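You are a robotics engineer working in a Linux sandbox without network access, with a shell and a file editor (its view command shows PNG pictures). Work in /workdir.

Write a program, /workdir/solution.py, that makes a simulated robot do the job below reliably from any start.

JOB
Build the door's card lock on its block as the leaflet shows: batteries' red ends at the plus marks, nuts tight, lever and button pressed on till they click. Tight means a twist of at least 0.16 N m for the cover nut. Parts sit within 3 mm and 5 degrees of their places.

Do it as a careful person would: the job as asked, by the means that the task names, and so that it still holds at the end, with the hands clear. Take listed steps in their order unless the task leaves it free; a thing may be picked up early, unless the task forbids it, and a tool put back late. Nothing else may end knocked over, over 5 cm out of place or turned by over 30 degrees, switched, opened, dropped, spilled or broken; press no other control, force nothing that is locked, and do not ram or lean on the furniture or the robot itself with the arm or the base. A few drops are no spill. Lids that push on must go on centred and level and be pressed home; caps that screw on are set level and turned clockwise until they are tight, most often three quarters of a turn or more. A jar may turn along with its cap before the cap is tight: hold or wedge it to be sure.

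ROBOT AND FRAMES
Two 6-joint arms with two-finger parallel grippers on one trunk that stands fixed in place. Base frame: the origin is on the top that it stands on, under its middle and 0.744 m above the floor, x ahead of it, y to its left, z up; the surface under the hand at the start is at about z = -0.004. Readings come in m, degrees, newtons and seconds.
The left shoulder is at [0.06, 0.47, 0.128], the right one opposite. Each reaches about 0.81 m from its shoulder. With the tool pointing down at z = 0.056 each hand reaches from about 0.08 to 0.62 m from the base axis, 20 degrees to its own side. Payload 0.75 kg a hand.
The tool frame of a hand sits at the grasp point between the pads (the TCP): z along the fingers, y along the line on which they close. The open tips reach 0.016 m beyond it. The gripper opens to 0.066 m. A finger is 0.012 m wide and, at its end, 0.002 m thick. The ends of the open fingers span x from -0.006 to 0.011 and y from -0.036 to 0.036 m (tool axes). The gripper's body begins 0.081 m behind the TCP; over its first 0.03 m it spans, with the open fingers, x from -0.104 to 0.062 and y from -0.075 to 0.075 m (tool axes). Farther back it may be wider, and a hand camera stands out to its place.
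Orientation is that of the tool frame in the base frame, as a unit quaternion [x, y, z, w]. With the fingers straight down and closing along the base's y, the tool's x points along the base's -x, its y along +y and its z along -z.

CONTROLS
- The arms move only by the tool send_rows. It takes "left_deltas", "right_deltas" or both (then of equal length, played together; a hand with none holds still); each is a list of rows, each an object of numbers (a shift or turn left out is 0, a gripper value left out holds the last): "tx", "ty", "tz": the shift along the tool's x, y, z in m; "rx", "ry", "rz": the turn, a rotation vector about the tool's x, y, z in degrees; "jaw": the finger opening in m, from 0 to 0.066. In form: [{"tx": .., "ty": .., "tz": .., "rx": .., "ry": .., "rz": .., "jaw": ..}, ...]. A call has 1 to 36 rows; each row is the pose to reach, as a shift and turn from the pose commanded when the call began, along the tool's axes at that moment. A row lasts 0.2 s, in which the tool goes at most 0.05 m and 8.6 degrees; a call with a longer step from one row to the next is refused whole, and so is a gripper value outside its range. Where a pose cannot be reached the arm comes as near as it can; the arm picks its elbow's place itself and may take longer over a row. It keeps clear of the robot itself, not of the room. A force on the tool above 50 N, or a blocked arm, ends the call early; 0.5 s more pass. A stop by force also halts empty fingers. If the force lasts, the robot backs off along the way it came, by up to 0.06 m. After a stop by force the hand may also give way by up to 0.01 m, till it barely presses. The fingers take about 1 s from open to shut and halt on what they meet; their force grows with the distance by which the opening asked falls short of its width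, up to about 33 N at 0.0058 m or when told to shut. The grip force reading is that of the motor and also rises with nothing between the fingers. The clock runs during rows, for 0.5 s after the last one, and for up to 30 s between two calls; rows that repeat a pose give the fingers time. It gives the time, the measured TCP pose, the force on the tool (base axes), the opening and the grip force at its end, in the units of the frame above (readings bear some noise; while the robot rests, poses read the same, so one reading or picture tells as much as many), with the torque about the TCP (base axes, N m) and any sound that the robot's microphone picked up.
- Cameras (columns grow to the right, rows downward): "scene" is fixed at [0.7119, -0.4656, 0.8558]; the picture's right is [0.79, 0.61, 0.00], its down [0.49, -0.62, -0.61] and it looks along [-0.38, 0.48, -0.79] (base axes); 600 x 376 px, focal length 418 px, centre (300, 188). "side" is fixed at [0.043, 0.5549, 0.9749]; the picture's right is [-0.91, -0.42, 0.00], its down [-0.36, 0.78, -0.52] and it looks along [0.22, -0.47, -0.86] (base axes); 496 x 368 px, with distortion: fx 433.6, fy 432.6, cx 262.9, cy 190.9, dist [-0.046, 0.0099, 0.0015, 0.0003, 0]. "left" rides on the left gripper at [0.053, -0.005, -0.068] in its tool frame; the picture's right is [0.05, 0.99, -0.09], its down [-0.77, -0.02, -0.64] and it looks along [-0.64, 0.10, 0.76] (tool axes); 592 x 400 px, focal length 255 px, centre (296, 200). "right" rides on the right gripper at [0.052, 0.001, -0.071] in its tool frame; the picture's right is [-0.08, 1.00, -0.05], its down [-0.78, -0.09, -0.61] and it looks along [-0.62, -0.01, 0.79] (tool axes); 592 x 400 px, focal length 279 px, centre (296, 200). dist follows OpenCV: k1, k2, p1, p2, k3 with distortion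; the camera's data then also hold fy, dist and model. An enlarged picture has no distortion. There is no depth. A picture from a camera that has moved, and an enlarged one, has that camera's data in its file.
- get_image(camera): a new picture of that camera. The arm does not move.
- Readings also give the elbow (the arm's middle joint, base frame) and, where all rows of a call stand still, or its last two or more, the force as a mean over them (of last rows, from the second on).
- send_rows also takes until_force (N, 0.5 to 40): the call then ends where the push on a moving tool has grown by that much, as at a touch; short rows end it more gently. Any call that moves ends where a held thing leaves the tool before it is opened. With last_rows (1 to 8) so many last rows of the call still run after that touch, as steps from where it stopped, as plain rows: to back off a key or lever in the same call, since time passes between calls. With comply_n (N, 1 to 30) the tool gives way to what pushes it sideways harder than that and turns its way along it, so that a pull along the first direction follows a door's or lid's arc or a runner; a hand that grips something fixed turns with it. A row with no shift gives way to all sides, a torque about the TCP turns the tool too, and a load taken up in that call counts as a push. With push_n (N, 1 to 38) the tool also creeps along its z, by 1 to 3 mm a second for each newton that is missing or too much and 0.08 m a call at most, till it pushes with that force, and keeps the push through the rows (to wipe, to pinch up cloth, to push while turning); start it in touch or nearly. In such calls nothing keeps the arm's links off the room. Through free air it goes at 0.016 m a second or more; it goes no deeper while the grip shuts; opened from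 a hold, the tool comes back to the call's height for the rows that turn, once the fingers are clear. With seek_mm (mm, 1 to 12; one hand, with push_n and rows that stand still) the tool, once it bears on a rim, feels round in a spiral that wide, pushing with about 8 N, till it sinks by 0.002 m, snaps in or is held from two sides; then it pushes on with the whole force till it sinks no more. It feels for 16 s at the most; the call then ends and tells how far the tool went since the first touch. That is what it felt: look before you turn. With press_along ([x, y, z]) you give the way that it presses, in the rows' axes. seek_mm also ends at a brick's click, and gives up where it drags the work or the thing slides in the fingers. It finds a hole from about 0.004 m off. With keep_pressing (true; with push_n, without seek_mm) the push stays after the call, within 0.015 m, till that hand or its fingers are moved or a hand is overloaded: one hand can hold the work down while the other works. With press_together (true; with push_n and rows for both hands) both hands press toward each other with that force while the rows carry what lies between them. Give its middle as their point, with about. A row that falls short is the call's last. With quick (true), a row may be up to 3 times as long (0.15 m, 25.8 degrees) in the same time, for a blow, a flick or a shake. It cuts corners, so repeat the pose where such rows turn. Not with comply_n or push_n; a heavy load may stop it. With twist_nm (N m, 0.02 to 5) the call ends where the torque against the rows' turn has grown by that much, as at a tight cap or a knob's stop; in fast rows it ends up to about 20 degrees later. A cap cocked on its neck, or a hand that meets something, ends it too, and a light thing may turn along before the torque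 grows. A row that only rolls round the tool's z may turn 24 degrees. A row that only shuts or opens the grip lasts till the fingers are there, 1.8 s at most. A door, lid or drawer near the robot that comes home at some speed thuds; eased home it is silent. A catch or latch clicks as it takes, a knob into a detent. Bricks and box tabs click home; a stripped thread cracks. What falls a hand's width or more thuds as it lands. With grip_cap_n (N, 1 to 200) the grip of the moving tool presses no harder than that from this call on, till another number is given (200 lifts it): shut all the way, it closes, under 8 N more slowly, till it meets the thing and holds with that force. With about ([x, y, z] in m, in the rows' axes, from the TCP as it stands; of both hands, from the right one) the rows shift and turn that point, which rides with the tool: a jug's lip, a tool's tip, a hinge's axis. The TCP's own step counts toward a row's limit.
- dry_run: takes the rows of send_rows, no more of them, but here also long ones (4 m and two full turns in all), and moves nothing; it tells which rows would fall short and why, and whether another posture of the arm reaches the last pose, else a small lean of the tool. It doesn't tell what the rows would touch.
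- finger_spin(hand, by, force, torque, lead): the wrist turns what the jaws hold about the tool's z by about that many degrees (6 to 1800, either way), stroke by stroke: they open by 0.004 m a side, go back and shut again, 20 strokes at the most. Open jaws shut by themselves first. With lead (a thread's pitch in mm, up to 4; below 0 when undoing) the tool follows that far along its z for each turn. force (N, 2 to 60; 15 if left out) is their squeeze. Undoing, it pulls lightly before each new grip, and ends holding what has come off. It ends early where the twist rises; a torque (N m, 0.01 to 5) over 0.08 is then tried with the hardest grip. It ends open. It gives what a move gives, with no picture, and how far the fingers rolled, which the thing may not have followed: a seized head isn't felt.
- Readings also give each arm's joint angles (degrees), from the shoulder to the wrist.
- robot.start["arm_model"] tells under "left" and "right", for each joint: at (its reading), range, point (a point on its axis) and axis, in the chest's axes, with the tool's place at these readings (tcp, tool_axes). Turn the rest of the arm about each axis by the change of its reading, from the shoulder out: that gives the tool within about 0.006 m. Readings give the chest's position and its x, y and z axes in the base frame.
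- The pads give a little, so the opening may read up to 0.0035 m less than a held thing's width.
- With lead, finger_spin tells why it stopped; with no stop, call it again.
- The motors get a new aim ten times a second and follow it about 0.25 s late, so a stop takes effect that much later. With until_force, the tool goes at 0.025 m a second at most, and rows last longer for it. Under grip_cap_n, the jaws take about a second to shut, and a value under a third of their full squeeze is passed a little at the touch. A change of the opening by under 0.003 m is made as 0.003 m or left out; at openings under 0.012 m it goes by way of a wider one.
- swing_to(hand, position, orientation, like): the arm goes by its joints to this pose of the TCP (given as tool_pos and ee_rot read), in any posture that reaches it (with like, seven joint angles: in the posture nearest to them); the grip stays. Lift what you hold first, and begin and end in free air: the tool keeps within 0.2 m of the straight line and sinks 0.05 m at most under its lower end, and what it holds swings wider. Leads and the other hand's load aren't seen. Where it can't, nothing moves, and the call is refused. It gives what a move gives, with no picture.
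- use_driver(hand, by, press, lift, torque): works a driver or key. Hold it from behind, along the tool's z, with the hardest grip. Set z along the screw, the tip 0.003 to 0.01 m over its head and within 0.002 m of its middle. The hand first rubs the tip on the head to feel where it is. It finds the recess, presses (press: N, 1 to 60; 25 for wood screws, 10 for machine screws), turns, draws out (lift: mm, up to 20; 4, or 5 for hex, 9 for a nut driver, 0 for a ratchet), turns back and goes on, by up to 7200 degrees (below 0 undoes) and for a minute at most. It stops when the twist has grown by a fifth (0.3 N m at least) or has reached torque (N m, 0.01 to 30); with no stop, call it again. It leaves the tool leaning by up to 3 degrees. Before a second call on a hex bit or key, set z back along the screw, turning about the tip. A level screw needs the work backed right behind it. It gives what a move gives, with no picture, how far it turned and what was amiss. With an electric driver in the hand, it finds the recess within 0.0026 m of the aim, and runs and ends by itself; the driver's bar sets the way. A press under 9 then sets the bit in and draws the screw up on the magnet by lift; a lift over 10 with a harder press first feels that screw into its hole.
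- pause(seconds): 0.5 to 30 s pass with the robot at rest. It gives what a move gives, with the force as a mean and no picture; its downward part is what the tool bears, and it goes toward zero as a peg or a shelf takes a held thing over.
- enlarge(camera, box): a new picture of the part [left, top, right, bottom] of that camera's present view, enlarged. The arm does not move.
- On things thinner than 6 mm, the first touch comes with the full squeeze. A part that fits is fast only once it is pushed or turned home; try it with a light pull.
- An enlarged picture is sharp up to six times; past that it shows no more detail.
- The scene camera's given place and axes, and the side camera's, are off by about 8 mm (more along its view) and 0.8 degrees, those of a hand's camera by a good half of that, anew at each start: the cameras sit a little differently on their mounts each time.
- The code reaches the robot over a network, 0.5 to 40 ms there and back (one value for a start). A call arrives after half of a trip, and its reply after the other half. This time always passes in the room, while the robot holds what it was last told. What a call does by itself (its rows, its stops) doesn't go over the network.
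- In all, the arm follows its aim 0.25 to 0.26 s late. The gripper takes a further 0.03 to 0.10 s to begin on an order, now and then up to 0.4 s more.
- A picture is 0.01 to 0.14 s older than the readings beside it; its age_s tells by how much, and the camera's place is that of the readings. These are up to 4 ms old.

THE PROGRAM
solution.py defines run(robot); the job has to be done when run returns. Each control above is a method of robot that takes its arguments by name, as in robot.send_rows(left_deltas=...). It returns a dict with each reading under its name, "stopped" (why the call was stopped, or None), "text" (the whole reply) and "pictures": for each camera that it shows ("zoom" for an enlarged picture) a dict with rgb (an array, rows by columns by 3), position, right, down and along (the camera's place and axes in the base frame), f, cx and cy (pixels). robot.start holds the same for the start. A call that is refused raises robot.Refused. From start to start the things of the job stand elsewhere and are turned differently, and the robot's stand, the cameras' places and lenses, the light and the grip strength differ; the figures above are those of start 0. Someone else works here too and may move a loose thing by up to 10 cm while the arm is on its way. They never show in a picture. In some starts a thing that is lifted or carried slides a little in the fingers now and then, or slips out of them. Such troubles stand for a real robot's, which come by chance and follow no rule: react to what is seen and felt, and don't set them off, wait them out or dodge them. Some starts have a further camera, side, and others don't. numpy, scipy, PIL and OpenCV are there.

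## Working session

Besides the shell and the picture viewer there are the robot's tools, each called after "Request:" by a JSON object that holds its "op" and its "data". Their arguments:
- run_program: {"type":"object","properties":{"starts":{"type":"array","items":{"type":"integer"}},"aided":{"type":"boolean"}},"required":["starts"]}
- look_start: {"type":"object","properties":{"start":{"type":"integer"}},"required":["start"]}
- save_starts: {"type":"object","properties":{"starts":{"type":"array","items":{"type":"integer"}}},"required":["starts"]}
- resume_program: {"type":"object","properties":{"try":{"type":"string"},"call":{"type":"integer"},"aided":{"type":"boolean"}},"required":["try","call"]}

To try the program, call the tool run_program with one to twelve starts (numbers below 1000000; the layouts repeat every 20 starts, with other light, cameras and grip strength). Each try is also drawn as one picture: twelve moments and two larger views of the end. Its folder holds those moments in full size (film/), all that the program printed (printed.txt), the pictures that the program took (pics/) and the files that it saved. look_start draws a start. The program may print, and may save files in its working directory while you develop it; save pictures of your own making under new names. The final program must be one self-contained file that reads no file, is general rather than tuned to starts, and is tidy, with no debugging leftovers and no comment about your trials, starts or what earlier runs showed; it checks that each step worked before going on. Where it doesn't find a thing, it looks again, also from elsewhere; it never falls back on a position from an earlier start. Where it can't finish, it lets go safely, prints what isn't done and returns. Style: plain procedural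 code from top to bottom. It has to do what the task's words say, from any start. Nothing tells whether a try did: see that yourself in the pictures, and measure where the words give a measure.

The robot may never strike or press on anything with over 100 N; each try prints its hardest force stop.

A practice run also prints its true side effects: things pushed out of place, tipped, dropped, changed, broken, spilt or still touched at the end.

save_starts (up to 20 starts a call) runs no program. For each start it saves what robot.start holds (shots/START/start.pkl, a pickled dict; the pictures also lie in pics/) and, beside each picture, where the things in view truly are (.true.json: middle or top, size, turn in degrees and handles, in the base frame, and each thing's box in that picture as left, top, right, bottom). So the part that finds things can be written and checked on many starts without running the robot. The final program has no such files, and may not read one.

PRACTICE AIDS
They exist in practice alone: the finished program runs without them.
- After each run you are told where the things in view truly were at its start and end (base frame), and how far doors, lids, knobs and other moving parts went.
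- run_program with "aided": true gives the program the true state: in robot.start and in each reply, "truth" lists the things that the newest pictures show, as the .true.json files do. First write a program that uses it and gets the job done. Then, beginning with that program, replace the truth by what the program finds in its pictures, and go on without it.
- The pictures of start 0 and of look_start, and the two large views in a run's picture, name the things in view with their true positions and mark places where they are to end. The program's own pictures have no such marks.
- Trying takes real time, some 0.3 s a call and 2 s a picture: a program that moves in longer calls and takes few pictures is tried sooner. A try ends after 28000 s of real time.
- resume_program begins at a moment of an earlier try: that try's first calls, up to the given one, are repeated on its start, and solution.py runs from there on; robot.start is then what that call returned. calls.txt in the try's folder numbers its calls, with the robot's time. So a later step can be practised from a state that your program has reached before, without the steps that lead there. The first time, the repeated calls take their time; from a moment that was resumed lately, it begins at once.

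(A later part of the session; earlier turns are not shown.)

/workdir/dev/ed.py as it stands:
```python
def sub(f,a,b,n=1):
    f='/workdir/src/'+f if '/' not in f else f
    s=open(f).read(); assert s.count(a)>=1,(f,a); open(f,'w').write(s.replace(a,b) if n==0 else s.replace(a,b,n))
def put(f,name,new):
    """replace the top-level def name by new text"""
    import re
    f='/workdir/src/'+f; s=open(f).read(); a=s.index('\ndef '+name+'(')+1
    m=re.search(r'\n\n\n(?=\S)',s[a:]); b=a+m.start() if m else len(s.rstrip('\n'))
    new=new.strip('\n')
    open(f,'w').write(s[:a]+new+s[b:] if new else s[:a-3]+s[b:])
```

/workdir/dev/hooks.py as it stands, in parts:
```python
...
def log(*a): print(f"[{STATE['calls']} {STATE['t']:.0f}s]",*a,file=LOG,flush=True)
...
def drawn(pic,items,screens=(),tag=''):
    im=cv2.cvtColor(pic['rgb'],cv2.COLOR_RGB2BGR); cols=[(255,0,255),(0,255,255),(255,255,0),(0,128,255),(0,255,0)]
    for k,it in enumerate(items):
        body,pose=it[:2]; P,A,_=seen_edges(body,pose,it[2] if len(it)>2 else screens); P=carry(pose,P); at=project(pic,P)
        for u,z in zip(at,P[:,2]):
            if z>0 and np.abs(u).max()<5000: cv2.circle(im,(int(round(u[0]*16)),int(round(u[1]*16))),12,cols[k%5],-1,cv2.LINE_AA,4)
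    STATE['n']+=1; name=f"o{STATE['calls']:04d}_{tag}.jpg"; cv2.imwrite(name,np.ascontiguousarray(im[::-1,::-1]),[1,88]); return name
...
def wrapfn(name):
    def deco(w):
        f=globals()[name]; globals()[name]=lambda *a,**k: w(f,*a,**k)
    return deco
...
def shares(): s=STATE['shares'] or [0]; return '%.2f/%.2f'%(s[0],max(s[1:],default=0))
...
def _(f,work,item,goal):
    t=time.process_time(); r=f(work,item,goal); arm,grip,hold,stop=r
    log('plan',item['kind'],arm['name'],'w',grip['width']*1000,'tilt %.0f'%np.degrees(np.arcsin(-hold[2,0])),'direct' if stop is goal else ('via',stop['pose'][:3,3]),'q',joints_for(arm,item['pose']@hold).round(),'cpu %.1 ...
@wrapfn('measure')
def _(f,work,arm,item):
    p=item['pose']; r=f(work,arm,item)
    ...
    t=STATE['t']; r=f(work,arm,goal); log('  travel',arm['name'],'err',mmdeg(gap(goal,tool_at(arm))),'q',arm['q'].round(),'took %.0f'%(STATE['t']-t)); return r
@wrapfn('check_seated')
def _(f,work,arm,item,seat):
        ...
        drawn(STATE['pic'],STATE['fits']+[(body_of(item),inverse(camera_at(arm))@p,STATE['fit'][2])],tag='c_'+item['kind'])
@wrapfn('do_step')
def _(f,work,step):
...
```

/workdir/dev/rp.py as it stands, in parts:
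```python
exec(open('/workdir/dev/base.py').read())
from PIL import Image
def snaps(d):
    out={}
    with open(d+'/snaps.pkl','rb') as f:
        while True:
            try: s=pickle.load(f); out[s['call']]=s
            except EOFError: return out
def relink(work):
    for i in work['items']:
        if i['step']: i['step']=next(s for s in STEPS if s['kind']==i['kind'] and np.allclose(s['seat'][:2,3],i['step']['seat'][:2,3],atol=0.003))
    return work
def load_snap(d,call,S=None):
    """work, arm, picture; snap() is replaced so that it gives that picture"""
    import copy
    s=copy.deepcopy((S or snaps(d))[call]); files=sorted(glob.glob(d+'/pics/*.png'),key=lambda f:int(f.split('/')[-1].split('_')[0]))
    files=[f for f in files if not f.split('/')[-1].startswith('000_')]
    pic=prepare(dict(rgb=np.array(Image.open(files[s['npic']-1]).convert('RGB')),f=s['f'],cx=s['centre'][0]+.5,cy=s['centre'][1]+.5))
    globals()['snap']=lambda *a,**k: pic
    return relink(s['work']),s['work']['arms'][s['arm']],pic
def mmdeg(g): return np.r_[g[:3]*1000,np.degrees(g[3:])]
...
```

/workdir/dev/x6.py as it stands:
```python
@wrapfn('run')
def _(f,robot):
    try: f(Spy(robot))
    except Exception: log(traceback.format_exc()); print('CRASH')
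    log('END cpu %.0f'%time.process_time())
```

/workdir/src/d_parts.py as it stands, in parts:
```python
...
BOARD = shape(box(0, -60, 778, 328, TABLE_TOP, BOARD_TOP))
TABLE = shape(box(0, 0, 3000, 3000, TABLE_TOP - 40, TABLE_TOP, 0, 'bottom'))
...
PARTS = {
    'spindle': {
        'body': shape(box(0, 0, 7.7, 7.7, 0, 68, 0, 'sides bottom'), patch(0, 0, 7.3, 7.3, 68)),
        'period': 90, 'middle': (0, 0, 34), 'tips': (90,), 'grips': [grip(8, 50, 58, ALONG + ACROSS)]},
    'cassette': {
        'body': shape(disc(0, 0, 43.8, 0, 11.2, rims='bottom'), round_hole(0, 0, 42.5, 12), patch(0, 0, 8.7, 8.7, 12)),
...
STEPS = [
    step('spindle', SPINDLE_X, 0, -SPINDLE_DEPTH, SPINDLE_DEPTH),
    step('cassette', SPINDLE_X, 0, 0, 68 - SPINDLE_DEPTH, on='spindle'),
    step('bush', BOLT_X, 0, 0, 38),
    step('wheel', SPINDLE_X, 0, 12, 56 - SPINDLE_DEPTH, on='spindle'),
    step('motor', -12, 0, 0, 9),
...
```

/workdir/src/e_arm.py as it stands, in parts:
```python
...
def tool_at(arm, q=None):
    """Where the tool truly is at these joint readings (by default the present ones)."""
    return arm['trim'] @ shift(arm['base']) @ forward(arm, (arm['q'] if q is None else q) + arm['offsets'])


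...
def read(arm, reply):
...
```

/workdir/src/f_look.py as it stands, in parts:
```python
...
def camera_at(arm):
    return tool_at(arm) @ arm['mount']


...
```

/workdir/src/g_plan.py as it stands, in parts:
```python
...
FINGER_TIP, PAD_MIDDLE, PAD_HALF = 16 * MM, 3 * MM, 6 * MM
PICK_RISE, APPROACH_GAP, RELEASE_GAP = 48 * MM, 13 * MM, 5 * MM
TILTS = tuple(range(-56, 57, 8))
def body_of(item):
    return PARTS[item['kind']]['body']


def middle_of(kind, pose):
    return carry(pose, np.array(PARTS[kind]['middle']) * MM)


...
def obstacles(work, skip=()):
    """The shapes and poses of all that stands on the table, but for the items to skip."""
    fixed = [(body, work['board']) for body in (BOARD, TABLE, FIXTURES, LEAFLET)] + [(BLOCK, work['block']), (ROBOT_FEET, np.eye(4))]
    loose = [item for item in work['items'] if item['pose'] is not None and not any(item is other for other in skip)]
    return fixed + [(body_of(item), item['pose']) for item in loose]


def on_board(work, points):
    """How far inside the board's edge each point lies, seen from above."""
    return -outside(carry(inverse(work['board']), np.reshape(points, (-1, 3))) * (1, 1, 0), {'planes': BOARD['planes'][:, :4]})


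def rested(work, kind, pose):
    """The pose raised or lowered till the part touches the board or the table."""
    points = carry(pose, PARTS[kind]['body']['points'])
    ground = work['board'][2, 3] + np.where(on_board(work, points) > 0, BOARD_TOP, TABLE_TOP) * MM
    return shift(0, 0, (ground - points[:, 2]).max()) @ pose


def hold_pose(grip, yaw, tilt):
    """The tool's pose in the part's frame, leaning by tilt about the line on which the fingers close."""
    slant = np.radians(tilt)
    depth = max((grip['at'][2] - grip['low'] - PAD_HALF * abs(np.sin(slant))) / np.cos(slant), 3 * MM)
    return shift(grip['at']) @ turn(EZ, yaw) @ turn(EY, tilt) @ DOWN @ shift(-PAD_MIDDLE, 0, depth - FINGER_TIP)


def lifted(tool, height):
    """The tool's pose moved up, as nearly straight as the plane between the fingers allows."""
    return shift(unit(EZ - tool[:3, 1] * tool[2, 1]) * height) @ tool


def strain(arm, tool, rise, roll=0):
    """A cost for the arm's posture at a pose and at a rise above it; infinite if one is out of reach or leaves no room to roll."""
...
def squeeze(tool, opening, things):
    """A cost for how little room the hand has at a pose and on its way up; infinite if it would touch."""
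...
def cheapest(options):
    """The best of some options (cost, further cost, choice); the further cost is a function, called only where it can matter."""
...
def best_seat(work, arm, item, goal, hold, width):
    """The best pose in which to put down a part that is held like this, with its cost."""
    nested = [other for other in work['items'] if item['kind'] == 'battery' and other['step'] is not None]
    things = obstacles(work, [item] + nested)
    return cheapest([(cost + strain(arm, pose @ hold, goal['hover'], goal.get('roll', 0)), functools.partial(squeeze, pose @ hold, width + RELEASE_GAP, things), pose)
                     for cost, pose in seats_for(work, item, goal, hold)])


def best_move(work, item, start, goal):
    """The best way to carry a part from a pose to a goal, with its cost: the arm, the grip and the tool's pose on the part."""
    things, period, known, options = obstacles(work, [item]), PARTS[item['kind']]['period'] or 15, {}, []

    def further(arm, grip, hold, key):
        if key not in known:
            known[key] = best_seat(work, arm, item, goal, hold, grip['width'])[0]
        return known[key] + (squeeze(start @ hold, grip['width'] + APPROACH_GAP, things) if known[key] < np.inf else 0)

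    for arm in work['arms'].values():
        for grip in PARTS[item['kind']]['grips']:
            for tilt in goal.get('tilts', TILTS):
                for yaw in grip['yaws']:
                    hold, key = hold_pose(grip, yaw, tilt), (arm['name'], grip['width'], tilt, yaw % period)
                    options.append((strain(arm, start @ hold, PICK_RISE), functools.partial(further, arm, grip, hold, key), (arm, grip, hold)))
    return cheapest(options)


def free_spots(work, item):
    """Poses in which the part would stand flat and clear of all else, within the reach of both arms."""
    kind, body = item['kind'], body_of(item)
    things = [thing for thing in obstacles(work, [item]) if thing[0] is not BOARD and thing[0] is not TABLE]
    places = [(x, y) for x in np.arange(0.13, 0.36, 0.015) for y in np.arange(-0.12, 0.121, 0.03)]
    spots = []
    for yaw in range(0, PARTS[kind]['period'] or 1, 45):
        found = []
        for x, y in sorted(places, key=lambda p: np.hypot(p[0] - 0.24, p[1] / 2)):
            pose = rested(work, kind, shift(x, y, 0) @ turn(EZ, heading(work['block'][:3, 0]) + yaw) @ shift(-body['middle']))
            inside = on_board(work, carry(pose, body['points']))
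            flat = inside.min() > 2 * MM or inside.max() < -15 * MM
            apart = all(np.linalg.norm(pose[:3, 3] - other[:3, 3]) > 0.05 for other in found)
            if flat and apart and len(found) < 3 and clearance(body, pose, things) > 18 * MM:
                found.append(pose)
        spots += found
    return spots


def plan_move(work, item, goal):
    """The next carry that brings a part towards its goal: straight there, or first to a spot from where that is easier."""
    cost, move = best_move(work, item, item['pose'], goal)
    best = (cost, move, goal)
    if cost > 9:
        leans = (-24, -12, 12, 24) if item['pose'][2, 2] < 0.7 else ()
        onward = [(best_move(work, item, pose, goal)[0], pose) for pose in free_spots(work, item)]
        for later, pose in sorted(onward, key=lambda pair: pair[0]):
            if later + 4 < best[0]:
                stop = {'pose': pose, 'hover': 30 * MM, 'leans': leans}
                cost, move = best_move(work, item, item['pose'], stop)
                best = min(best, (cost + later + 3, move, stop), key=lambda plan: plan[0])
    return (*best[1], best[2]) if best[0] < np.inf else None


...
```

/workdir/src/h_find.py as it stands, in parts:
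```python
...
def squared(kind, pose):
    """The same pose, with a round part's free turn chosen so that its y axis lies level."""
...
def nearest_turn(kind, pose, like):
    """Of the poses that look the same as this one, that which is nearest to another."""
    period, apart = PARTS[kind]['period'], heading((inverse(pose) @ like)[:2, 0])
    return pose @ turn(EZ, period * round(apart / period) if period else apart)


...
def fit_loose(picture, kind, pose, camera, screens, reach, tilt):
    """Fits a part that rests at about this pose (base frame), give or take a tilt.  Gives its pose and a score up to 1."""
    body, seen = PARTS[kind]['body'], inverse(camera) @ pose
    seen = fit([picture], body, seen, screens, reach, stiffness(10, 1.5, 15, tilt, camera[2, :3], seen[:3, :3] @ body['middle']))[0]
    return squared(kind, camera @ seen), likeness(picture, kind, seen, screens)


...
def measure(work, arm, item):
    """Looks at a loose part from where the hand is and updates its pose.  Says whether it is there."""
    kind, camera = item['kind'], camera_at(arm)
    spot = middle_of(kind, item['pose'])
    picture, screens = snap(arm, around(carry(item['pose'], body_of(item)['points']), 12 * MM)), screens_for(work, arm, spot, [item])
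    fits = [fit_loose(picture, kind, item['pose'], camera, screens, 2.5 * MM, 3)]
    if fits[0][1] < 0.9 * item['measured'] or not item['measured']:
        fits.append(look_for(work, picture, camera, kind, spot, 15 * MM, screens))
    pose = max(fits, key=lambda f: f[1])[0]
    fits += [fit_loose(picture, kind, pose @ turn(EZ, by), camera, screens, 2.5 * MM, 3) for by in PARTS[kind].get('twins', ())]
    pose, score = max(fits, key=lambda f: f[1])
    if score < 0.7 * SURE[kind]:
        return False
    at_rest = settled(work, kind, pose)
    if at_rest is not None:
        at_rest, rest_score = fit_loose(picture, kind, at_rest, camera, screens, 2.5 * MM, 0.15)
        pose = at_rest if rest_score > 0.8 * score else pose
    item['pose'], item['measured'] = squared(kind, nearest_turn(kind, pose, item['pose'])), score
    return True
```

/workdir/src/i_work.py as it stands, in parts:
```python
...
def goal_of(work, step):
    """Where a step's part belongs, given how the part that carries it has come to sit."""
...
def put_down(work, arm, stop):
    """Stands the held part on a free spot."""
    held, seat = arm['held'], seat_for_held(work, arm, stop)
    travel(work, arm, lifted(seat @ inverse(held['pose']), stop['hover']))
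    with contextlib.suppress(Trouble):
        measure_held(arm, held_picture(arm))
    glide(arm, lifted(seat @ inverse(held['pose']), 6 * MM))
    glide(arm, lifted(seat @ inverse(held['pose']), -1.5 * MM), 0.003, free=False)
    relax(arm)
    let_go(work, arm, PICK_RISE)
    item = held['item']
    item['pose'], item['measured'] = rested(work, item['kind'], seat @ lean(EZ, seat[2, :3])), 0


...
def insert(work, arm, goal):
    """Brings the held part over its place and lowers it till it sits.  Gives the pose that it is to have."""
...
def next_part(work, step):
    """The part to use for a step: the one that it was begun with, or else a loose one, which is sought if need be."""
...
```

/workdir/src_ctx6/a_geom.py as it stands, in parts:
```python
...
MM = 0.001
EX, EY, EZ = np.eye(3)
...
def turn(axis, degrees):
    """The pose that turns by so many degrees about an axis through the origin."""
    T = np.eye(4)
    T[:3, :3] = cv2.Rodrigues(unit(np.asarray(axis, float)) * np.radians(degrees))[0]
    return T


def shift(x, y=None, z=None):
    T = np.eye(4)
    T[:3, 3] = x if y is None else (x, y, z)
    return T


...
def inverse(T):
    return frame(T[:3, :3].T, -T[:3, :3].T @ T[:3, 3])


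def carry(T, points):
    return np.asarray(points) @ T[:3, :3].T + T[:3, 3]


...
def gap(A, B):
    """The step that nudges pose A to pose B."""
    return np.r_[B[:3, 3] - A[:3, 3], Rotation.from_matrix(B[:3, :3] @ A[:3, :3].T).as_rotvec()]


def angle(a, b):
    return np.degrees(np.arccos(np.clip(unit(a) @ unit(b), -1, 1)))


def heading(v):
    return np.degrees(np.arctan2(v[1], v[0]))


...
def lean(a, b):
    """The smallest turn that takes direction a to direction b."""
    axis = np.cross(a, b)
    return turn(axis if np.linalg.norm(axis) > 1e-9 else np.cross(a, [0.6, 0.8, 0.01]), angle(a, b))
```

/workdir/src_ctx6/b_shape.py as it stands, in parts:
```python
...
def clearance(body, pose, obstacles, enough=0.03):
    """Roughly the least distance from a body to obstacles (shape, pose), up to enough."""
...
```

```bash
cd /workdir && cat > /tmp/e2.py <<'EOF'
import sys; sys.path.insert(0,'/workdir/dev')
from ed import sub, put
put('g_plan.py','free_spots','''
def free_spots(work, item, tip=0):
    """Poses in which the part would rest on the flat, upright or tipped, clear of all else and within the reach of both arms."""
    kind, body = item['kind'], body_of(item)
    things = [thing for thing in obstacles(work, [item]) if thing[0] is not BOARD and thing[0] is not TABLE]
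    places = [(x, y) for x in np.arange(0.13, 0.36, 0.015) for y in np.arange(-0.12, 0.121, 0.03)]
    spots = []
    for yaw in range(0, 360 if tip else PARTS[kind]['period'] or 1, 45):
        found, facing = [], turn(EZ, heading(work['block'][:3, 0]) + yaw) @ turn(EY, tip)
        for x, y in sorted(places, key=lambda p: np.hypot(p[0] - 0.24, p[1] / 2)):
            pose = rested(work, kind, shift(x, y, 0) @ facing @ shift(-body['middle']))
            inside = on_board(work, carry(pose, body['points']))
            flat = inside.min() > 2 * MM or inside.max() < -15 * MM
            apart = all(np.linalg.norm(pose[:3, 3] - other[:3, 3]) > 0.05 for other in found)
            if flat and apart and len(found) < 3 and clearance(body, pose, things) > 18 * MM:
                found.append(pose)
        spots += found
    return spots
''')
put('g_plan.py','plan_move','''
def best_way(work, item, start, goal):
    """The best way from a pose to a goal: straight there, or first to a spot from where that is easier.

    Gives its cost, its first move and where that ends.  A part that is nearly upside down may be laid on its side first."""
    best = (*best_move(work, item, start, goal), goal)
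    if best[0] > 9:
        leans = (-24, -12, 12, 24) if start[2, 2] < 0.7 else ()
        onward = [(best_move(work, item, pose, goal)[0], pose) for pose in free_spots(work, item)]
        for later, pose in sorted(onward, key=lambda pair: pair[0]):
            if later + 4 < best[0]:
                stop = {'pose': pose, 'hover': 30 * MM, 'leans': leans}
                cost, move = best_move(work, item, start, stop)
                best = min(best, (cost + later + 3, move, stop), key=lambda way: way[0])
    if best[0] > 25 and start[2, 2] < -0.3:
        for pose in free_spots(work, item, PARTS[item['kind']]['tips'][0]):
            stop = {'pose': pose, 'hover': 30 * MM}
            cost, move = best_move(work, item, start, stop)
            if cost + 18 < best[0]:
                best = min(best, (cost + best_way(work, item, pose, goal)[0] + 3, move, stop), key=lambda way: way[0])
    return best


def plan_move(work, item, goal):
    """The next carry that brings a part towards its goal, or None: the arm, the grip, the tool's pose on the part and where it ends."""
    cost, move, stop = best_way(work, item, item['pose'], goal)
    return (*move, stop) if cost < np.inf else None
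''')
sub('/workdir/dev/hooks.py',"r=f(work,item,goal); arm,grip,hold,stop=r\n","r=f(work,item,goal)\n    if r is None: log('plan',item['kind'],'NONE',item['pose'][:3,3],'tilt %.0f'%angle(item['pose'][:3,2],EZ),'cpu %.1f'%(time.process_time()-t)); return r\n    arm,grip,hold,stop=r\n")
s=open('/workdir/dev/hooks.py').read(); a=s.index("@wrapfn('check_seated')"); b=s.index("@wrapfn('do_step')")
open('/workdir/dev/hooks.py','w').write(s[:a]+'''@wrapfn('measure_seated')
def _(f,work,arm,item,seat,d):
    sc,p=r=f(work,arm,item,seat,d)
    log('SEATED',item['kind'],'share',shares(),'score %.2f'%sc,'off',mmdeg(gap(seat,nearest_turn(item['kind'],p,seat))),arm['clicked'])
    drawn(STATE['pic'],STATE['fits']+[(body_of(item),inverse(camera_at(arm))@work['block']@p,STATE['fit'][2])],tag='c_'+item['kind']); return r
'''+s[b:])
EOF
python3 /tmp/e2.py; head -20 dev/base.py; cat > /tmp/t1.py <<'EOF'
exec(open('/workdir/dev/rp.py').read())
import time
work=relink(pickle.load(open('/workdir/runs/032_start60/state_589_12.pkl','rb')))
item=next_part(work,STEPS[12]); print(item['pose'][:3,3],angle(item['pose'][:3,2],EZ)); goal=goal_of(work,STEPS[12]); p0=middle_of('nut',item['pose'])
for tip in (90,126):
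  for yaw in range(0,360,45):
    item['pose']=squared('nut',rested(work,'nut',shift(p0)@turn(EZ,yaw)@turn(EY,tip)@shift(0,0,-.0085))); t=time.time()
    c,m,s=best_way(work,item,item['pose'],goal)
    print(tip,yaw,'%.1f'%c,m and (m[0]['name'],'tilt %.0f'%np.degrees(np.arcsin(-m[2][2,0]))),s['pose'][:3,3].round(2),'%.0f'%angle(s['pose'][:3,2],EZ),'%.0fs'%(time.time()-t),flush=True)
EOF
python3 /tmp/t1.py
```

```text
import sys, pickle, json, glob, time
sys.path.insert(0,'/workdir/dev')
for _f in sorted(glob.glob('/workdir/src/[a-y]_*.py')): exec(compile(open(_f).read(),_f,'exec'))
from mont import mont
np.set_printoptions(precision=2,suppress=True,linewidth=200)
def campose(p): 
    R=np.stack([p['right'],p['down'],p['along']],1); u,_,v=np.linalg.svd(R); return frame(u@v,p['position'])
def overlay(pic, items, screens=(), scale=1.0, rot=True):
    im=cv2.cvtColor(pic['rgb'],cv2.COLOR_RGB2BGR); im=cv2.resize(im,None,fx=scale,fy=scale,interpolation=cv2.INTER_CUBIC)
    cols=[(255,0,255),(0,255,255),(255,255,0),(0,128,255),(0,255,0)]
    for k,(body,pose) in enumerate(items):
        P,A,_=seen_edges(body,pose,screens); P=carry(pose,P); at=(project(pic,P)+0.5)*scale-0.5
        for u,z in zip(at,P[:,2]):
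            if z>0 and np.abs(u).max()<5000: cv2.circle(im,(int(round(u[0]*16)),int(round(u[1]*16))),12,cols[k%5],-1,cv2.LINE_AA,4)
    return np.ascontiguousarray(im[::-1,::-1]) if rot else im
def rectify(pic,pose,x0,x1,y0,y1,z,res):
    xs=np.arange(x0,x1,res); ys=np.arange(y1,y0,-res); X,Y=np.meshgrid(xs,ys)
    P=carry(pose,np.stack([X,Y,0*X+z],-1)*MM); 
    u=project(pic,P).astype(np.float32)
    return cv2.remap(cv2.cvtColor(pic['rgb'],cv2.COLOR_RGB2BGR),u[...,0],u[...,1],cv2.INTER_CUBIC)
[ 0.33 -0.36  0.  ] 88.4370853728875
90 0 inf None [0.39 0.19 0.08] 0 2s
90 45 inf None [0.39 0.19 0.08] 0 2s
90 90 9.5 ('right', 'tilt -48') [0.24 0.06 0.  ] 0 2s
90 135 inf None [0.39 0.19 0.08] 0 4s
90 180 inf None [0.39 0.19 0.08] 0 3s
90 225 9.9 ('right', 'tilt -48') [0.24 0.06 0.  ] 0 2s
90 270 9.5 ('right', 'tilt 48') [0.24 0.   0.  ] 0 2s
90 315 10.0 ('right', 'tilt -56') [0.24 0.06 0.  ] 0 2s
126 0 inf None [0.39 0.19 0.08] 0 5s
126 45 inf None [0.39 0.19 0.08] 0 5s
126 90 inf None [0.39 0.19 0.08] 0 11s
126 135 inf None [0.39 0.19 0.08] 0 15s
126 180 inf None [0.39 0.19 0.08] 0 11s
126 225 inf None [0.39 0.19 0.08] 0 11s
126 270 inf None [0.39 0.19 0.08] 0 14s
126 315 inf None [0.39 0.19 0.08] 0 10s
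```

```bash
cd /workdir && cat > /tmp/e3.py <<'EOF'
import sys; sys.path.insert(0,'/workdir/dev')
from ed import sub, put
sub('g_plan.py',"PAD_HALF * abs(np.sin(slant))) / np.cos(slant), 3 * MM)","PAD_HALF * abs(np.sin(slant))) / max(np.cos(slant), 0.5), 3 * MM)")
sub('g_plan.py','def lifted(','''def drawn_back(hold, pose, ground):
    """A hold on a tipped part at a pose, drawn back till the fingertips clear the ground."""
    corners = carry(pose @ hold, [(PAD_MIDDLE + x, 0, FINGER_TIP) for x in (-PAD_HALF, PAD_HALF)])
    return hold @ shift(0, 0, min(corners[:, 2].min() - ground - 0.8 * MM, 0) / max(-(pose @ hold)[2, 2], 0.5))


def lifted(''')
put('g_plan.py','best_move','''
def best_move(work, item, start, goal):
    """The best way to carry a part from a pose to a goal, with its cost: the arm, the grip and the tool's pose on the part."""
    things, period, known, options = obstacles(work, [item]), PARTS[item['kind']]['period'] or 15, {}, []
    ground, tipped = carry(start, body_of(item)['points'])[:, 2].min(), start[2, 2] < 0.7

    def further(arm, grip, hold, key):
        if key not in known:
            known[key] = best_seat(work, arm, item, goal, hold, grip['width'])[0]
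        return known[key] + (squeeze(start @ hold, grip['width'] + APPROACH_GAP, things) if known[key] < np.inf else 0)

    for grip in PARTS[item['kind']]['grips']:
        for yaw in grip['yaws']:
            if tipped and abs((start @ turn(EZ, yaw))[2, 1]) > 0.2:
                continue
            for tilt in goal.get('tilts', TILTS):
                hold = drawn_back(hold_pose(grip, yaw, tilt), start, ground) if tipped else hold_pose(grip, yaw, tilt)
                for arm in work['arms'].values():
                    later = functools.partial(further, arm, grip, hold, (arm['name'], grip['width'], tilt, yaw % period))
                    options.append((strain(arm, start @ hold, PICK_RISE), later, (arm, grip, hold)))
    return cheapest(options)
''')
put('g_plan.py','best_way','''
def best_way(work, item, start, goal):
    """The best way from a pose to a goal, straight or by way of standing on a free spot: its cost, its first move and where that ends."""
    best = (*best_move(work, item, start, goal), goal)
    if best[0] > 9:
        leans = (-24, -12, 12, 24) if start[2, 2] < 0.7 and item['kind'] != 'spindle' else ()
        onward = [(best_move(work, item, pose, goal)[0], pose) for pose in free_spots(work, item)]
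        for later, pose in sorted(onward, key=lambda pair: pair[0]):
            if later + 4 < best[0]:
                stop = {'pose': pose, 'hover': 30 * MM, 'leans': leans}
                cost, move = best_move(work, item, start, stop)
                best = min(best, (cost + later + 3, move, stop), key=lambda way: way[0])
    return best
''')
put('g_plan.py','plan_move','''
def plan_move(work, item, goal):
    """The next carry that brings a part towards its goal, or None: the arm, the grip, the tool's pose on the part and where it ends.

    A tipped part that is hard to right as it lies is first laid down elsewhere."""
    best = best_way(work, item, item['pose'], goal)
    if best[0] > 22 and item['pose'][2, 2] < 0.7:
        for pose in free_spots(work, item, PARTS[item['kind']].get('tips', [0])[0]):
            stop = {'pose': pose, 'hover': 30 * MM, 'tilts': range(-160, 161, 8)}
            cost, move = best_move(work, item, item['pose'], stop)
            if cost + 15 < best[0]:
                best = min(best, (cost + best_way(work, item, pose, goal)[0] + 3, move, stop), key=lambda way: way[0])
    return (*best[1], best[2]) if best[0] < np.inf else None
''')
sub('i_work.py',"rested(work, item['kind'], seat @ lean(EZ, seat[2, :3])), 0","rested(work, item['kind'], seat @ lean(EZ, stop['pose'][:3, 2] @ seat[:3, :3])), 0")
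EOF
python3 /tmp/e3.py; cat > /tmp/t1.py <<'EOF'
exec(open('/workdir/dev/rp.py').read())
import time
for f,n,tips in (('state_589_12',12,(90,126)),('state_62_0',0,(90,)))[int(sys.argv[1]):][:1]:
  work=relink(pickle.load(open(f'/workdir/runs/032_start60/{f}.pkl','rb')))
  item=next_part(work,STEPS[n]); goal=goal_of(work,STEPS[n]); k=item['kind']; p0=middle_of(k,item['pose']) if n else np.array([.47,.2,0])
  for tip in tips:
   for yaw in range(0,360,45):
    item['pose']=squared(k,rested(work,k,shift(p0)@turn(EZ,yaw)@turn(EY,tip)@shift(-np.array(PARTS[k]['middle'])*MM))); t=time.time()
    r=plan_move(work,item,goal)
    print(k,tip,yaw,r and (r[0]['name'],'rel %.0f'%angle(r[2][:3,2],-EZ),'tool %.0f'%angle((item['pose']@r[2])[:3,2],-EZ),r[3]['pose'][:3,3].round(2),'%.0f'%angle(r[3]['pose'][:3,2],EZ)),'%.0fs'%(time.time()-t),flush=True)
EOF
python3 /tmp/t1.py 0 > /tmp/o0 & python3 /tmp/t1.py 1; wait; cat /tmp/o0
```

```text
nut 90 0 ('right', 'rel 88', 'tool 2', array([0.23, 0.01, 0.01]), '90') 12s
nut 90 45 ('right', 'rel 96', 'tool 6', array([0.23, 0.01, 0.01]), '90') 12s
nut 90 90 ('right', 'rel 48', 'tool 42', array([0.24, 0.06, 0.  ]), '0') 2s
nut 90 135 ('right', 'rel 88', 'tool 2', array([0.23, 0.01, 0.01]), '90') 12s
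nut 90 180 ('right', 'rel 88', 'tool 2', array([0.23, 0.01, 0.01]), '90') 13s
nut 90 225 ('right', 'rel 48', 'tool 42', array([0.24, 0.06, 0.  ]), '0') 1s
nut 90 270 ('right', 'rel 48', 'tool 42', array([0.24, 0.  , 0.  ]), '0') 2s
nut 90 315 ('right', 'rel 56', 'tool 34', array([0.24, 0.06, 0.  ]), '0') 2s
nut 126 0 ('right', 'rel 104', 'tool 22', array([0.23, 0.01, 0.01]), '90') 14s
nut 126 45 ('right', 'rel 104', 'tool 22', array([0.23, 0.01, 0.01]), '90') 13s
nut 126 90 ('right', 'rel 104', 'tool 22', array([0.23, 0.01, 0.01]), '90') 15s
nut 126 135 ('right', 'rel 104', 'tool 22', array([0.23, 0.01, 0.01]), '90') 15s
nut 126 180 ('right', 'rel 112', 'tool 14', array([0.23, 0.01, 0.01]), '90') 16s
nut 126 225 ('right', 'rel 104', 'tool 22', array([0.23, 0.01, 0.01]), '90') 12s
nut 126 270 ('right', 'rel 104', 'tool 22', array([0.23, 0.01, 0.01]), '90') 12s
nut 126 315 ('right', 'rel 104', 'tool 22', array([0.23, 0.01, 0.01]), '90') 13sTraceback (most recent call last):
  File "/tmp/t1.py", line 4, in <module>
    work=relink(pickle.load(open(f'/workdir/runs/032_start60/{f}.pkl','rb')))
                            ~~~~^^^^^^^^^^^^^^^^^^^^^^^^^^^^^^^^^^^^^^^^^^^
FileNotFoundError: [Errno 2] No such file or directory: '/workdir/runs/032_start60/state_62_0.pkl'
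```

```bash
cd /workdir && ls runs/032_start60/state_*_0.pkl; sed -i "s/state_62_0/$(basename runs/032_start60/state_*_0.pkl .pkl)/" /tmp/t1.py; python3 /tmp/t1.py 1
```

```text
runs/032_start60/state_63_0.pkl
spindle 90 0 None 6s
spindle 90 45 None 8s
spindle 90 90 ('left', 'rel 48', 'tool 42', array([0.4 , 0.11, 0.03]), '0') 2s
spindle 90 135 None 8s
spindle 90 180 None 9s
spindle 90 225 None 12s
spindle 90 270 None 7s
spindle 90 315 None 5s
```

```bash
cd /workdir && cat > /tmp/t2.py <<'EOF'
exec(open('/workdir/dev/rp.py').read())
# replay measure on wheel / spindle pictures
for st in (60,61,62,63,64,65):
    d=f'/workdir/runs/032_start{st}'; S=snaps(d)
    for kind in sys.argv[1:]:
        for f in sorted(glob.glob(d+f'/o*_m_{kind}.jpg'))[:4]:
            call=int(f.split('/')[-1][1:5]); work,arm,pic=load_snap(d,call,S)
            c=[i for i in work['items'] if i['kind']==kind and i['pose'] is not None and not i['step']]
            item=min(c,key=lambda i:np.linalg.norm(i['pose'][:3,3]-tool_at(arm)[:3,3])); p=item['pose']
            sc=[]; fl=fit_loose
            def spy(*a):
                r=fl(*a); sc.append(r[1]); return r
            globals()['fit_loose']=spy; r=measure(work,arm,item); globals()['fit_loose']=fl
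            print(st,call,kind,r,'%.2f'%item['measured'],mmdeg(gap(p,item['pose'])).round(1),'tilt %.1f'%angle(item['pose'][:3,2],EZ),np.array(sc[:1]+sc[-1-len(PARTS[kind].get('twins',())):]))
EOF
python3 /tmp/t2.py wheel spindle holder cassette | sort -k3,3 -s | sed -E 's/ +/ /g'
```

```text
60 93 cassette True 0.56 [-0.9 3.2 -1.6 -0.3 -1.9 -2.5] tilt 16.6 [0.55 0.52 0.5 0.49 0.54]
60 95 cassette True 0.58 [-0.4 -0.2 -0.1 -0. -0. 0.2] tilt 16.6 [0.58 0.51 0.5 0.49 0.51]
60 108 cassette True 0.58 [ 0.8 -0.6 -0.8 -1.9 -3. -5.6] tilt 15.6 [0.58 0.49 0.49 0.47 0.56]
60 110 cassette True 0.52 [-0.4 0.4 -0. 0.2 0.7 1.2] tilt 15.4 [0.52 0.51 0.48 0.51 0.53]
61 128 cassette True 0.51 [-0.6 0.5 -0.1 0.6 -1.1 -1. ] tilt 25.5 [0.51 0.14 0.44 0.42 0.42]
61 130 cassette True 0.52 [-0.3 0.2 -0.1 0.2 -0. 0.7] tilt 25.5 [0.52 0.52 0.44 0.4 0.41]
61 149 cassette True 0.57 [ 0.2 0.3 -2.1 1. 25.5 0. ] tilt 25.5 [0.15 0.1 0.5 0.49 0.49]
61 151 cassette True 0.52 [-0.4 0. 1.8 -1.7 1.1 -2. ] tilt 26.5 [0.47 0.19 0.44 0.43 0.43]
62 142 cassette True 0.59 [ 1.8 -0. 1.2 -1.8 0.6 1.1] tilt 0.0 [0.5 0.58 0.47 0.59 0.56]
62 144 cassette True 0.51 [-0.1 -0.5 -1. 0. -0. -0. ] tilt 0.0 [0.51 0.49 0.41 0.49 0.5 ]
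64 91 cassette True 0.68 [ 1. 1.3 -2.3 2. -2.3 -5.1] tilt 16.1 [0.63 0.59 0.55 0.59 0.65]
64 93 cassette True 0.59 [ 0. 0.1 -0.4 -0. -0. 0.2] tilt 16.1 [0.58 0.52 0.5 0.53 0.57]
65 89 cassette True 0.74 [-0.3 0.1 0.1 -0.8 0.8 -0.4] tilt 0.0 [0.74 0.68 0.62 0.69 0.72]
65 91 cassette True 0.66 [ 0. -0.1 -0.1 0. 0. -0.1] tilt 0.0 [0.66 0.59 0.56 0.6 0.65]
60 235 holder True 0.70 [-0.2 -1.1 0.4 -0.2 -0.3 0.1] tilt 0.0 [0.7 0.15 0.42 0.13 0.69]
60 237 holder True 0.70 [ 0.1 -0.4 0. -0. 0. -0.1] tilt 0.0 [0.7 0.15 0.42 0.17 0.7 ]
61 275 holder True 0.70 [-0.8 1. 0.2 0.9 0.1 0.1] tilt 0.0 [0.7 0.18 0.42 0.16 0.71]
61 277 holder True 0.72 [-0. 0.1 -0.1 -0. 0. 0.1] tilt 0.0 [0.72 0.16 0.42 0.16 0.71]
62 311 holder True 0.75 [-0.8 1.2 -0.7 0.1 -0.2 -0.1] tilt 0.0 [0.75 0.19 0.47 0.18 0.73]
62 313 holder True 0.75 [ 0.1 0.4 -0.4 -0. 0. 0.1] tilt 0.1 [0.75 0.12 0.47 0.14 0.72]
64 215 holder True 0.76 [-0.2 -2.9 0.8 -0.9 -0.6 0.4] tilt 0.1 [0.23 0.17 0.45 0.15 0.67]
64 217 holder True 0.79 [-0.2 0. -0.1 0. -0. 0.1] tilt 0.1 [0.79 0.13 0.48 0.13 0.68]
60 66 spindle True 0.56 [-0.1 1.2 0.3 0.2 -0.2 -0.6] tilt 0.0 [0.56 0.5 ]
60 68 spindle True 0.57 [-0.2 -0.1 1.2 0.2 -0.6 1.6] tilt 0.0 [0.57 0.54]
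61 65 spindle True 0.72 [-0.6 0.6 -0.1 -0. 0. -2.2] tilt 0.0 [0.72 0.67]
61 67 spindle True 0.68 [ 2.1 0.5 0.4 0.7 -2.1 -2.7] tilt 0.0 [0.64 0.67]
61 105 spindle True 0.69 [-0.3 0.6 0.4 0. -0. 0.7] tilt 0.0 [0.69 0.69]
61 107 spindle True 0.73 [-0.3 -0.5 -0.2 -0.1 0.1 0.3] tilt 0.0 [0.73 0.73]
62 85 spindle True 0.49 [ 0.6 -1.3 -1.5 0.1 -0.3 3.7] tilt 0.0 [0.42 0.48]
62 87 spindle True 0.47 [ 2.6 -0.1 0.5 -0.5 -1.9 -0.2] tilt 0.0 [0.47 0.67]
62 113 spindle True 0.41 [ 0.1 -1.5 4.4 -0.5 -0.1 0.2] tilt 0.0 [0.41 0.38]
62 115 spindle True 0.55 [-1.7 -0.1 -0.5 -0.1 1.2 0. ] tilt 1.3 [0.55 0.43]
63 65 spindle True 0.62 [ 0.7 0.2 0.6 0.2 -0.5 0.7] tilt 0.0 [0.59 0.59]
63 67 spindle True 0.60 [ 1.4 1.1 0.1 1.1 -1.4 0.5] tilt 0.0 [0.6 0.62]
63 106 spindle True 0.32 [-0.5 -4.5 0. 0.3 -1.6 2. ] tilt 1.6 [0.16 0.25]
63 108 spindle True 0.32 [ 0.1 0.3 0.1 -0.1 -2.1 -1.2] tilt 3.8 [0.32 0.13]
64 68 spindle True 0.70 [ 1.5 -0.6 -0.5 -0.3 -0.9 -1. ] tilt 0.1 [0.58 0.64]
64 70 spindle True 0.75 [ 0.2 0.8 1.7 1.4 -0.6 -1.9] tilt 0.1 [0.75 0.71]
65 66 spindle True 0.73 [-0.1 -1.3 0.1 -0.2 -0.2 -2.9] tilt 0.1 [0.71 0.71]
65 68 spindle True 0.81 [ 0.3 -0. 0.3 -0.1 -0.4 0.2] tilt 0.0 [0.81 0.77]
60 160 wheel True 0.85 [-1. 0.6 -0.3 -0.7 0.1 0.1] tilt 1.0 [0.85 0.72 0.72 0.72 0.74]
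60 162 wheel True 0.89 [-0.1 0.2 -0. 0. -0. -0.1] tilt 0.9 [0.89 0.89 0.76 0.77 0.78]
61 197 wheel True 0.85 [-0.5 0.4 1.2 -0.7 -0.3 0. ] tilt 0.1 [0.85 0.13 0.72 0.73 0.74]
61 199 wheel True 0.89 [-0.1 -0.1 0.1 -0.2 0.2 0. ] tilt 0.3 [0.89 0.89 0.77 0.77 0.78]
62 196 wheel True 0.82 [ 0.5 -0.1 0.6 0.4 1.4 22.2] tilt 0.2 [0.72 0.72 0.82 0.69 0.7 ]
62 198 wheel True 0.80 [ 0.2 0. -0.2 0.1 -0. 22.5] tilt 0.2 [0.68 0.68 0.8 0.65 0.68]
62 237 wheel True 0.93 [ 2. 0.2 1. -0.4 -0.3 22.3] tilt 0.5 [0.81 0.81 0.81 0.8 0.81]
62 239 wheel True 0.87 [ 0.1 0.3 0.2 0.5 0.4 -0.2] tilt 0.2 [0.87 0.87 0.74 0.75 0.77]
64 140 wheel True 0.84 [-0.7 0.1 0.9 0.1 0.7 0.2] tilt 0.3 [0.84 0.19 0.72 0.72 0.73]
64 142 wheel True 0.89 [ 0.1 -0. 0.3 -0.1 0.4 0. ] tilt 0.2 [0.89 0.89 0.76 0.75 0.77]
```

```bash
cd /workdir && cat > /tmp/t3.py <<'EOF'
exec(open('/workdir/dev/rp.py').read())
work=relink(pickle.load(open(f'/workdir/runs/032_start60/state_63_0.pkl','rb')))
item=next_part(work,STEPS[0]); goal=goal_of(work,STEPS[0]); k='spindle'
item['pose']=rested(work,k,shift(.47,.2,0)@turn(EZ,0)@turn(EY,90)@shift(0,0,-.034))
print(clearance(body_of(item),item['pose'],obstacles(work,[item])[2:]))
for pose in free_spots(work,item,90):
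    stop = {'pose': pose, 'hover': 30 * MM, 'tilts': range(-160, 161, 8)}
    print(pose[:3,3],round(heading(pose[:3,2])),best_move(work,item,item['pose'],stop)[0],best_move(work,item,pose,goal)[0])
EOF
python3 /tmp/t3.py
```

```text
-0.0076999999999999985
[0.2  0.09 0.01] -86 inf 11.14167565243236
[ 0.23 -0.09  0.01] -86 inf 6.8735488552487904
[0.19 0.15 0.01] -86 inf 8.766371676368394
[ 0.12 -0.04 -0.  ] -41 inf inf
[ 0.1   0.02 -0.  ] -41 inf inf
[ 0.12 -0.1  -0.  ] -41 inf inf
[ 0.1 -0.  -0. ] 4 inf inf
[ 0.1   0.06 -0.  ] 4 inf inf
[ 0.1  -0.09 -0.  ] 4 inf inf
[ 0.12 -0.06 -0.  ] 49 inf inf
[ 0.12 -0.12 -0.  ] 49 inf inf
[ 0.11  0.   -0.  ] 49 inf inf
[0.21 0.03 0.01] 94 inf inf
[ 0.24 -0.15  0.01] 94 inf inf
[0.19 0.09 0.01] 94 inf inf
[ 0.17 -0.08 -0.  ] 139 inf inf
[ 0.16 -0.02 -0.  ] 139 inf inf
[ 0.17 -0.14 -0.  ] 139 inf inf
[ 0.16  0.   -0.  ] -176 inf inf
[ 0.16  0.06 -0.  ] -176 inf inf
[ 0.16 -0.09 -0.  ] -176 inf inf
[ 0.17 -0.   -0.  ] -131 inf inf
[ 0.17 -0.06 -0.  ] -131 inf 6.533265683406496
[ 0.15  0.06 -0.  ] -131 inf inf
```

```bash
cd /workdir && sed -i 's/np.array(\[.47,.2,0\])/np.array([.40,.29,0])/' /tmp/t1.py && python3 - <<'EOF'
import sys; sys.path.insert(0,'/workdir/dev')
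from ed import sub, put
sub('h_find.py','''    pose = max(fits, key=lambda f: f[1])[0]
    fits += [fit_loose(picture, kind, pose @ turn(EZ, by), camera, screens, 2.5 * MM, 3) for by in PARTS[kind].get('twins', ())]
    pose, score = max(fits, key=lambda f: f[1])
''','''    pose, score = max(fits, key=lambda f: f[1])
    twins = [fit_loose(picture, kind, pose @ turn(EZ, by), camera, screens, 2.5 * MM, 3) for by in PARTS[kind].get('twins', ())]
    pose, score = max([(pose, score)] + [twin for twin in twins if twin[1] > score + 0.05 * item['measured']], key=lambda f: f[1])
''')
EOF
python3 /tmp/t1.py 1; python3 dev/build.py dev/hooks.py dev/x6.py ATTEMPTS=4
```

```text
spindle 90 0 None 7s
spindle 90 45 None 10s
spindle 90 90 ('left', 'rel 48', 'tool 42', array([0.4 , 0.11, 0.03]), '0') 0s
spindle 90 135 ('left', 'rel 48', 'tool 42', array([0.4 , 0.11, 0.03]), '0') 0s
spindle 90 180 ('left', 'rel 48', 'tool 42', array([0.4 , 0.11, 0.03]), '0') 0s
spindle 90 225 ('left', 'rel 88', 'tool 2', array([0.2 , 0.09, 0.01]), '90') 9s
spindle 90 270 ('left', 'rel 88', 'tool 2', array([0.2 , 0.09, 0.01]), '90') 10s
spindle 90 315 None 7s
2132 lines
```

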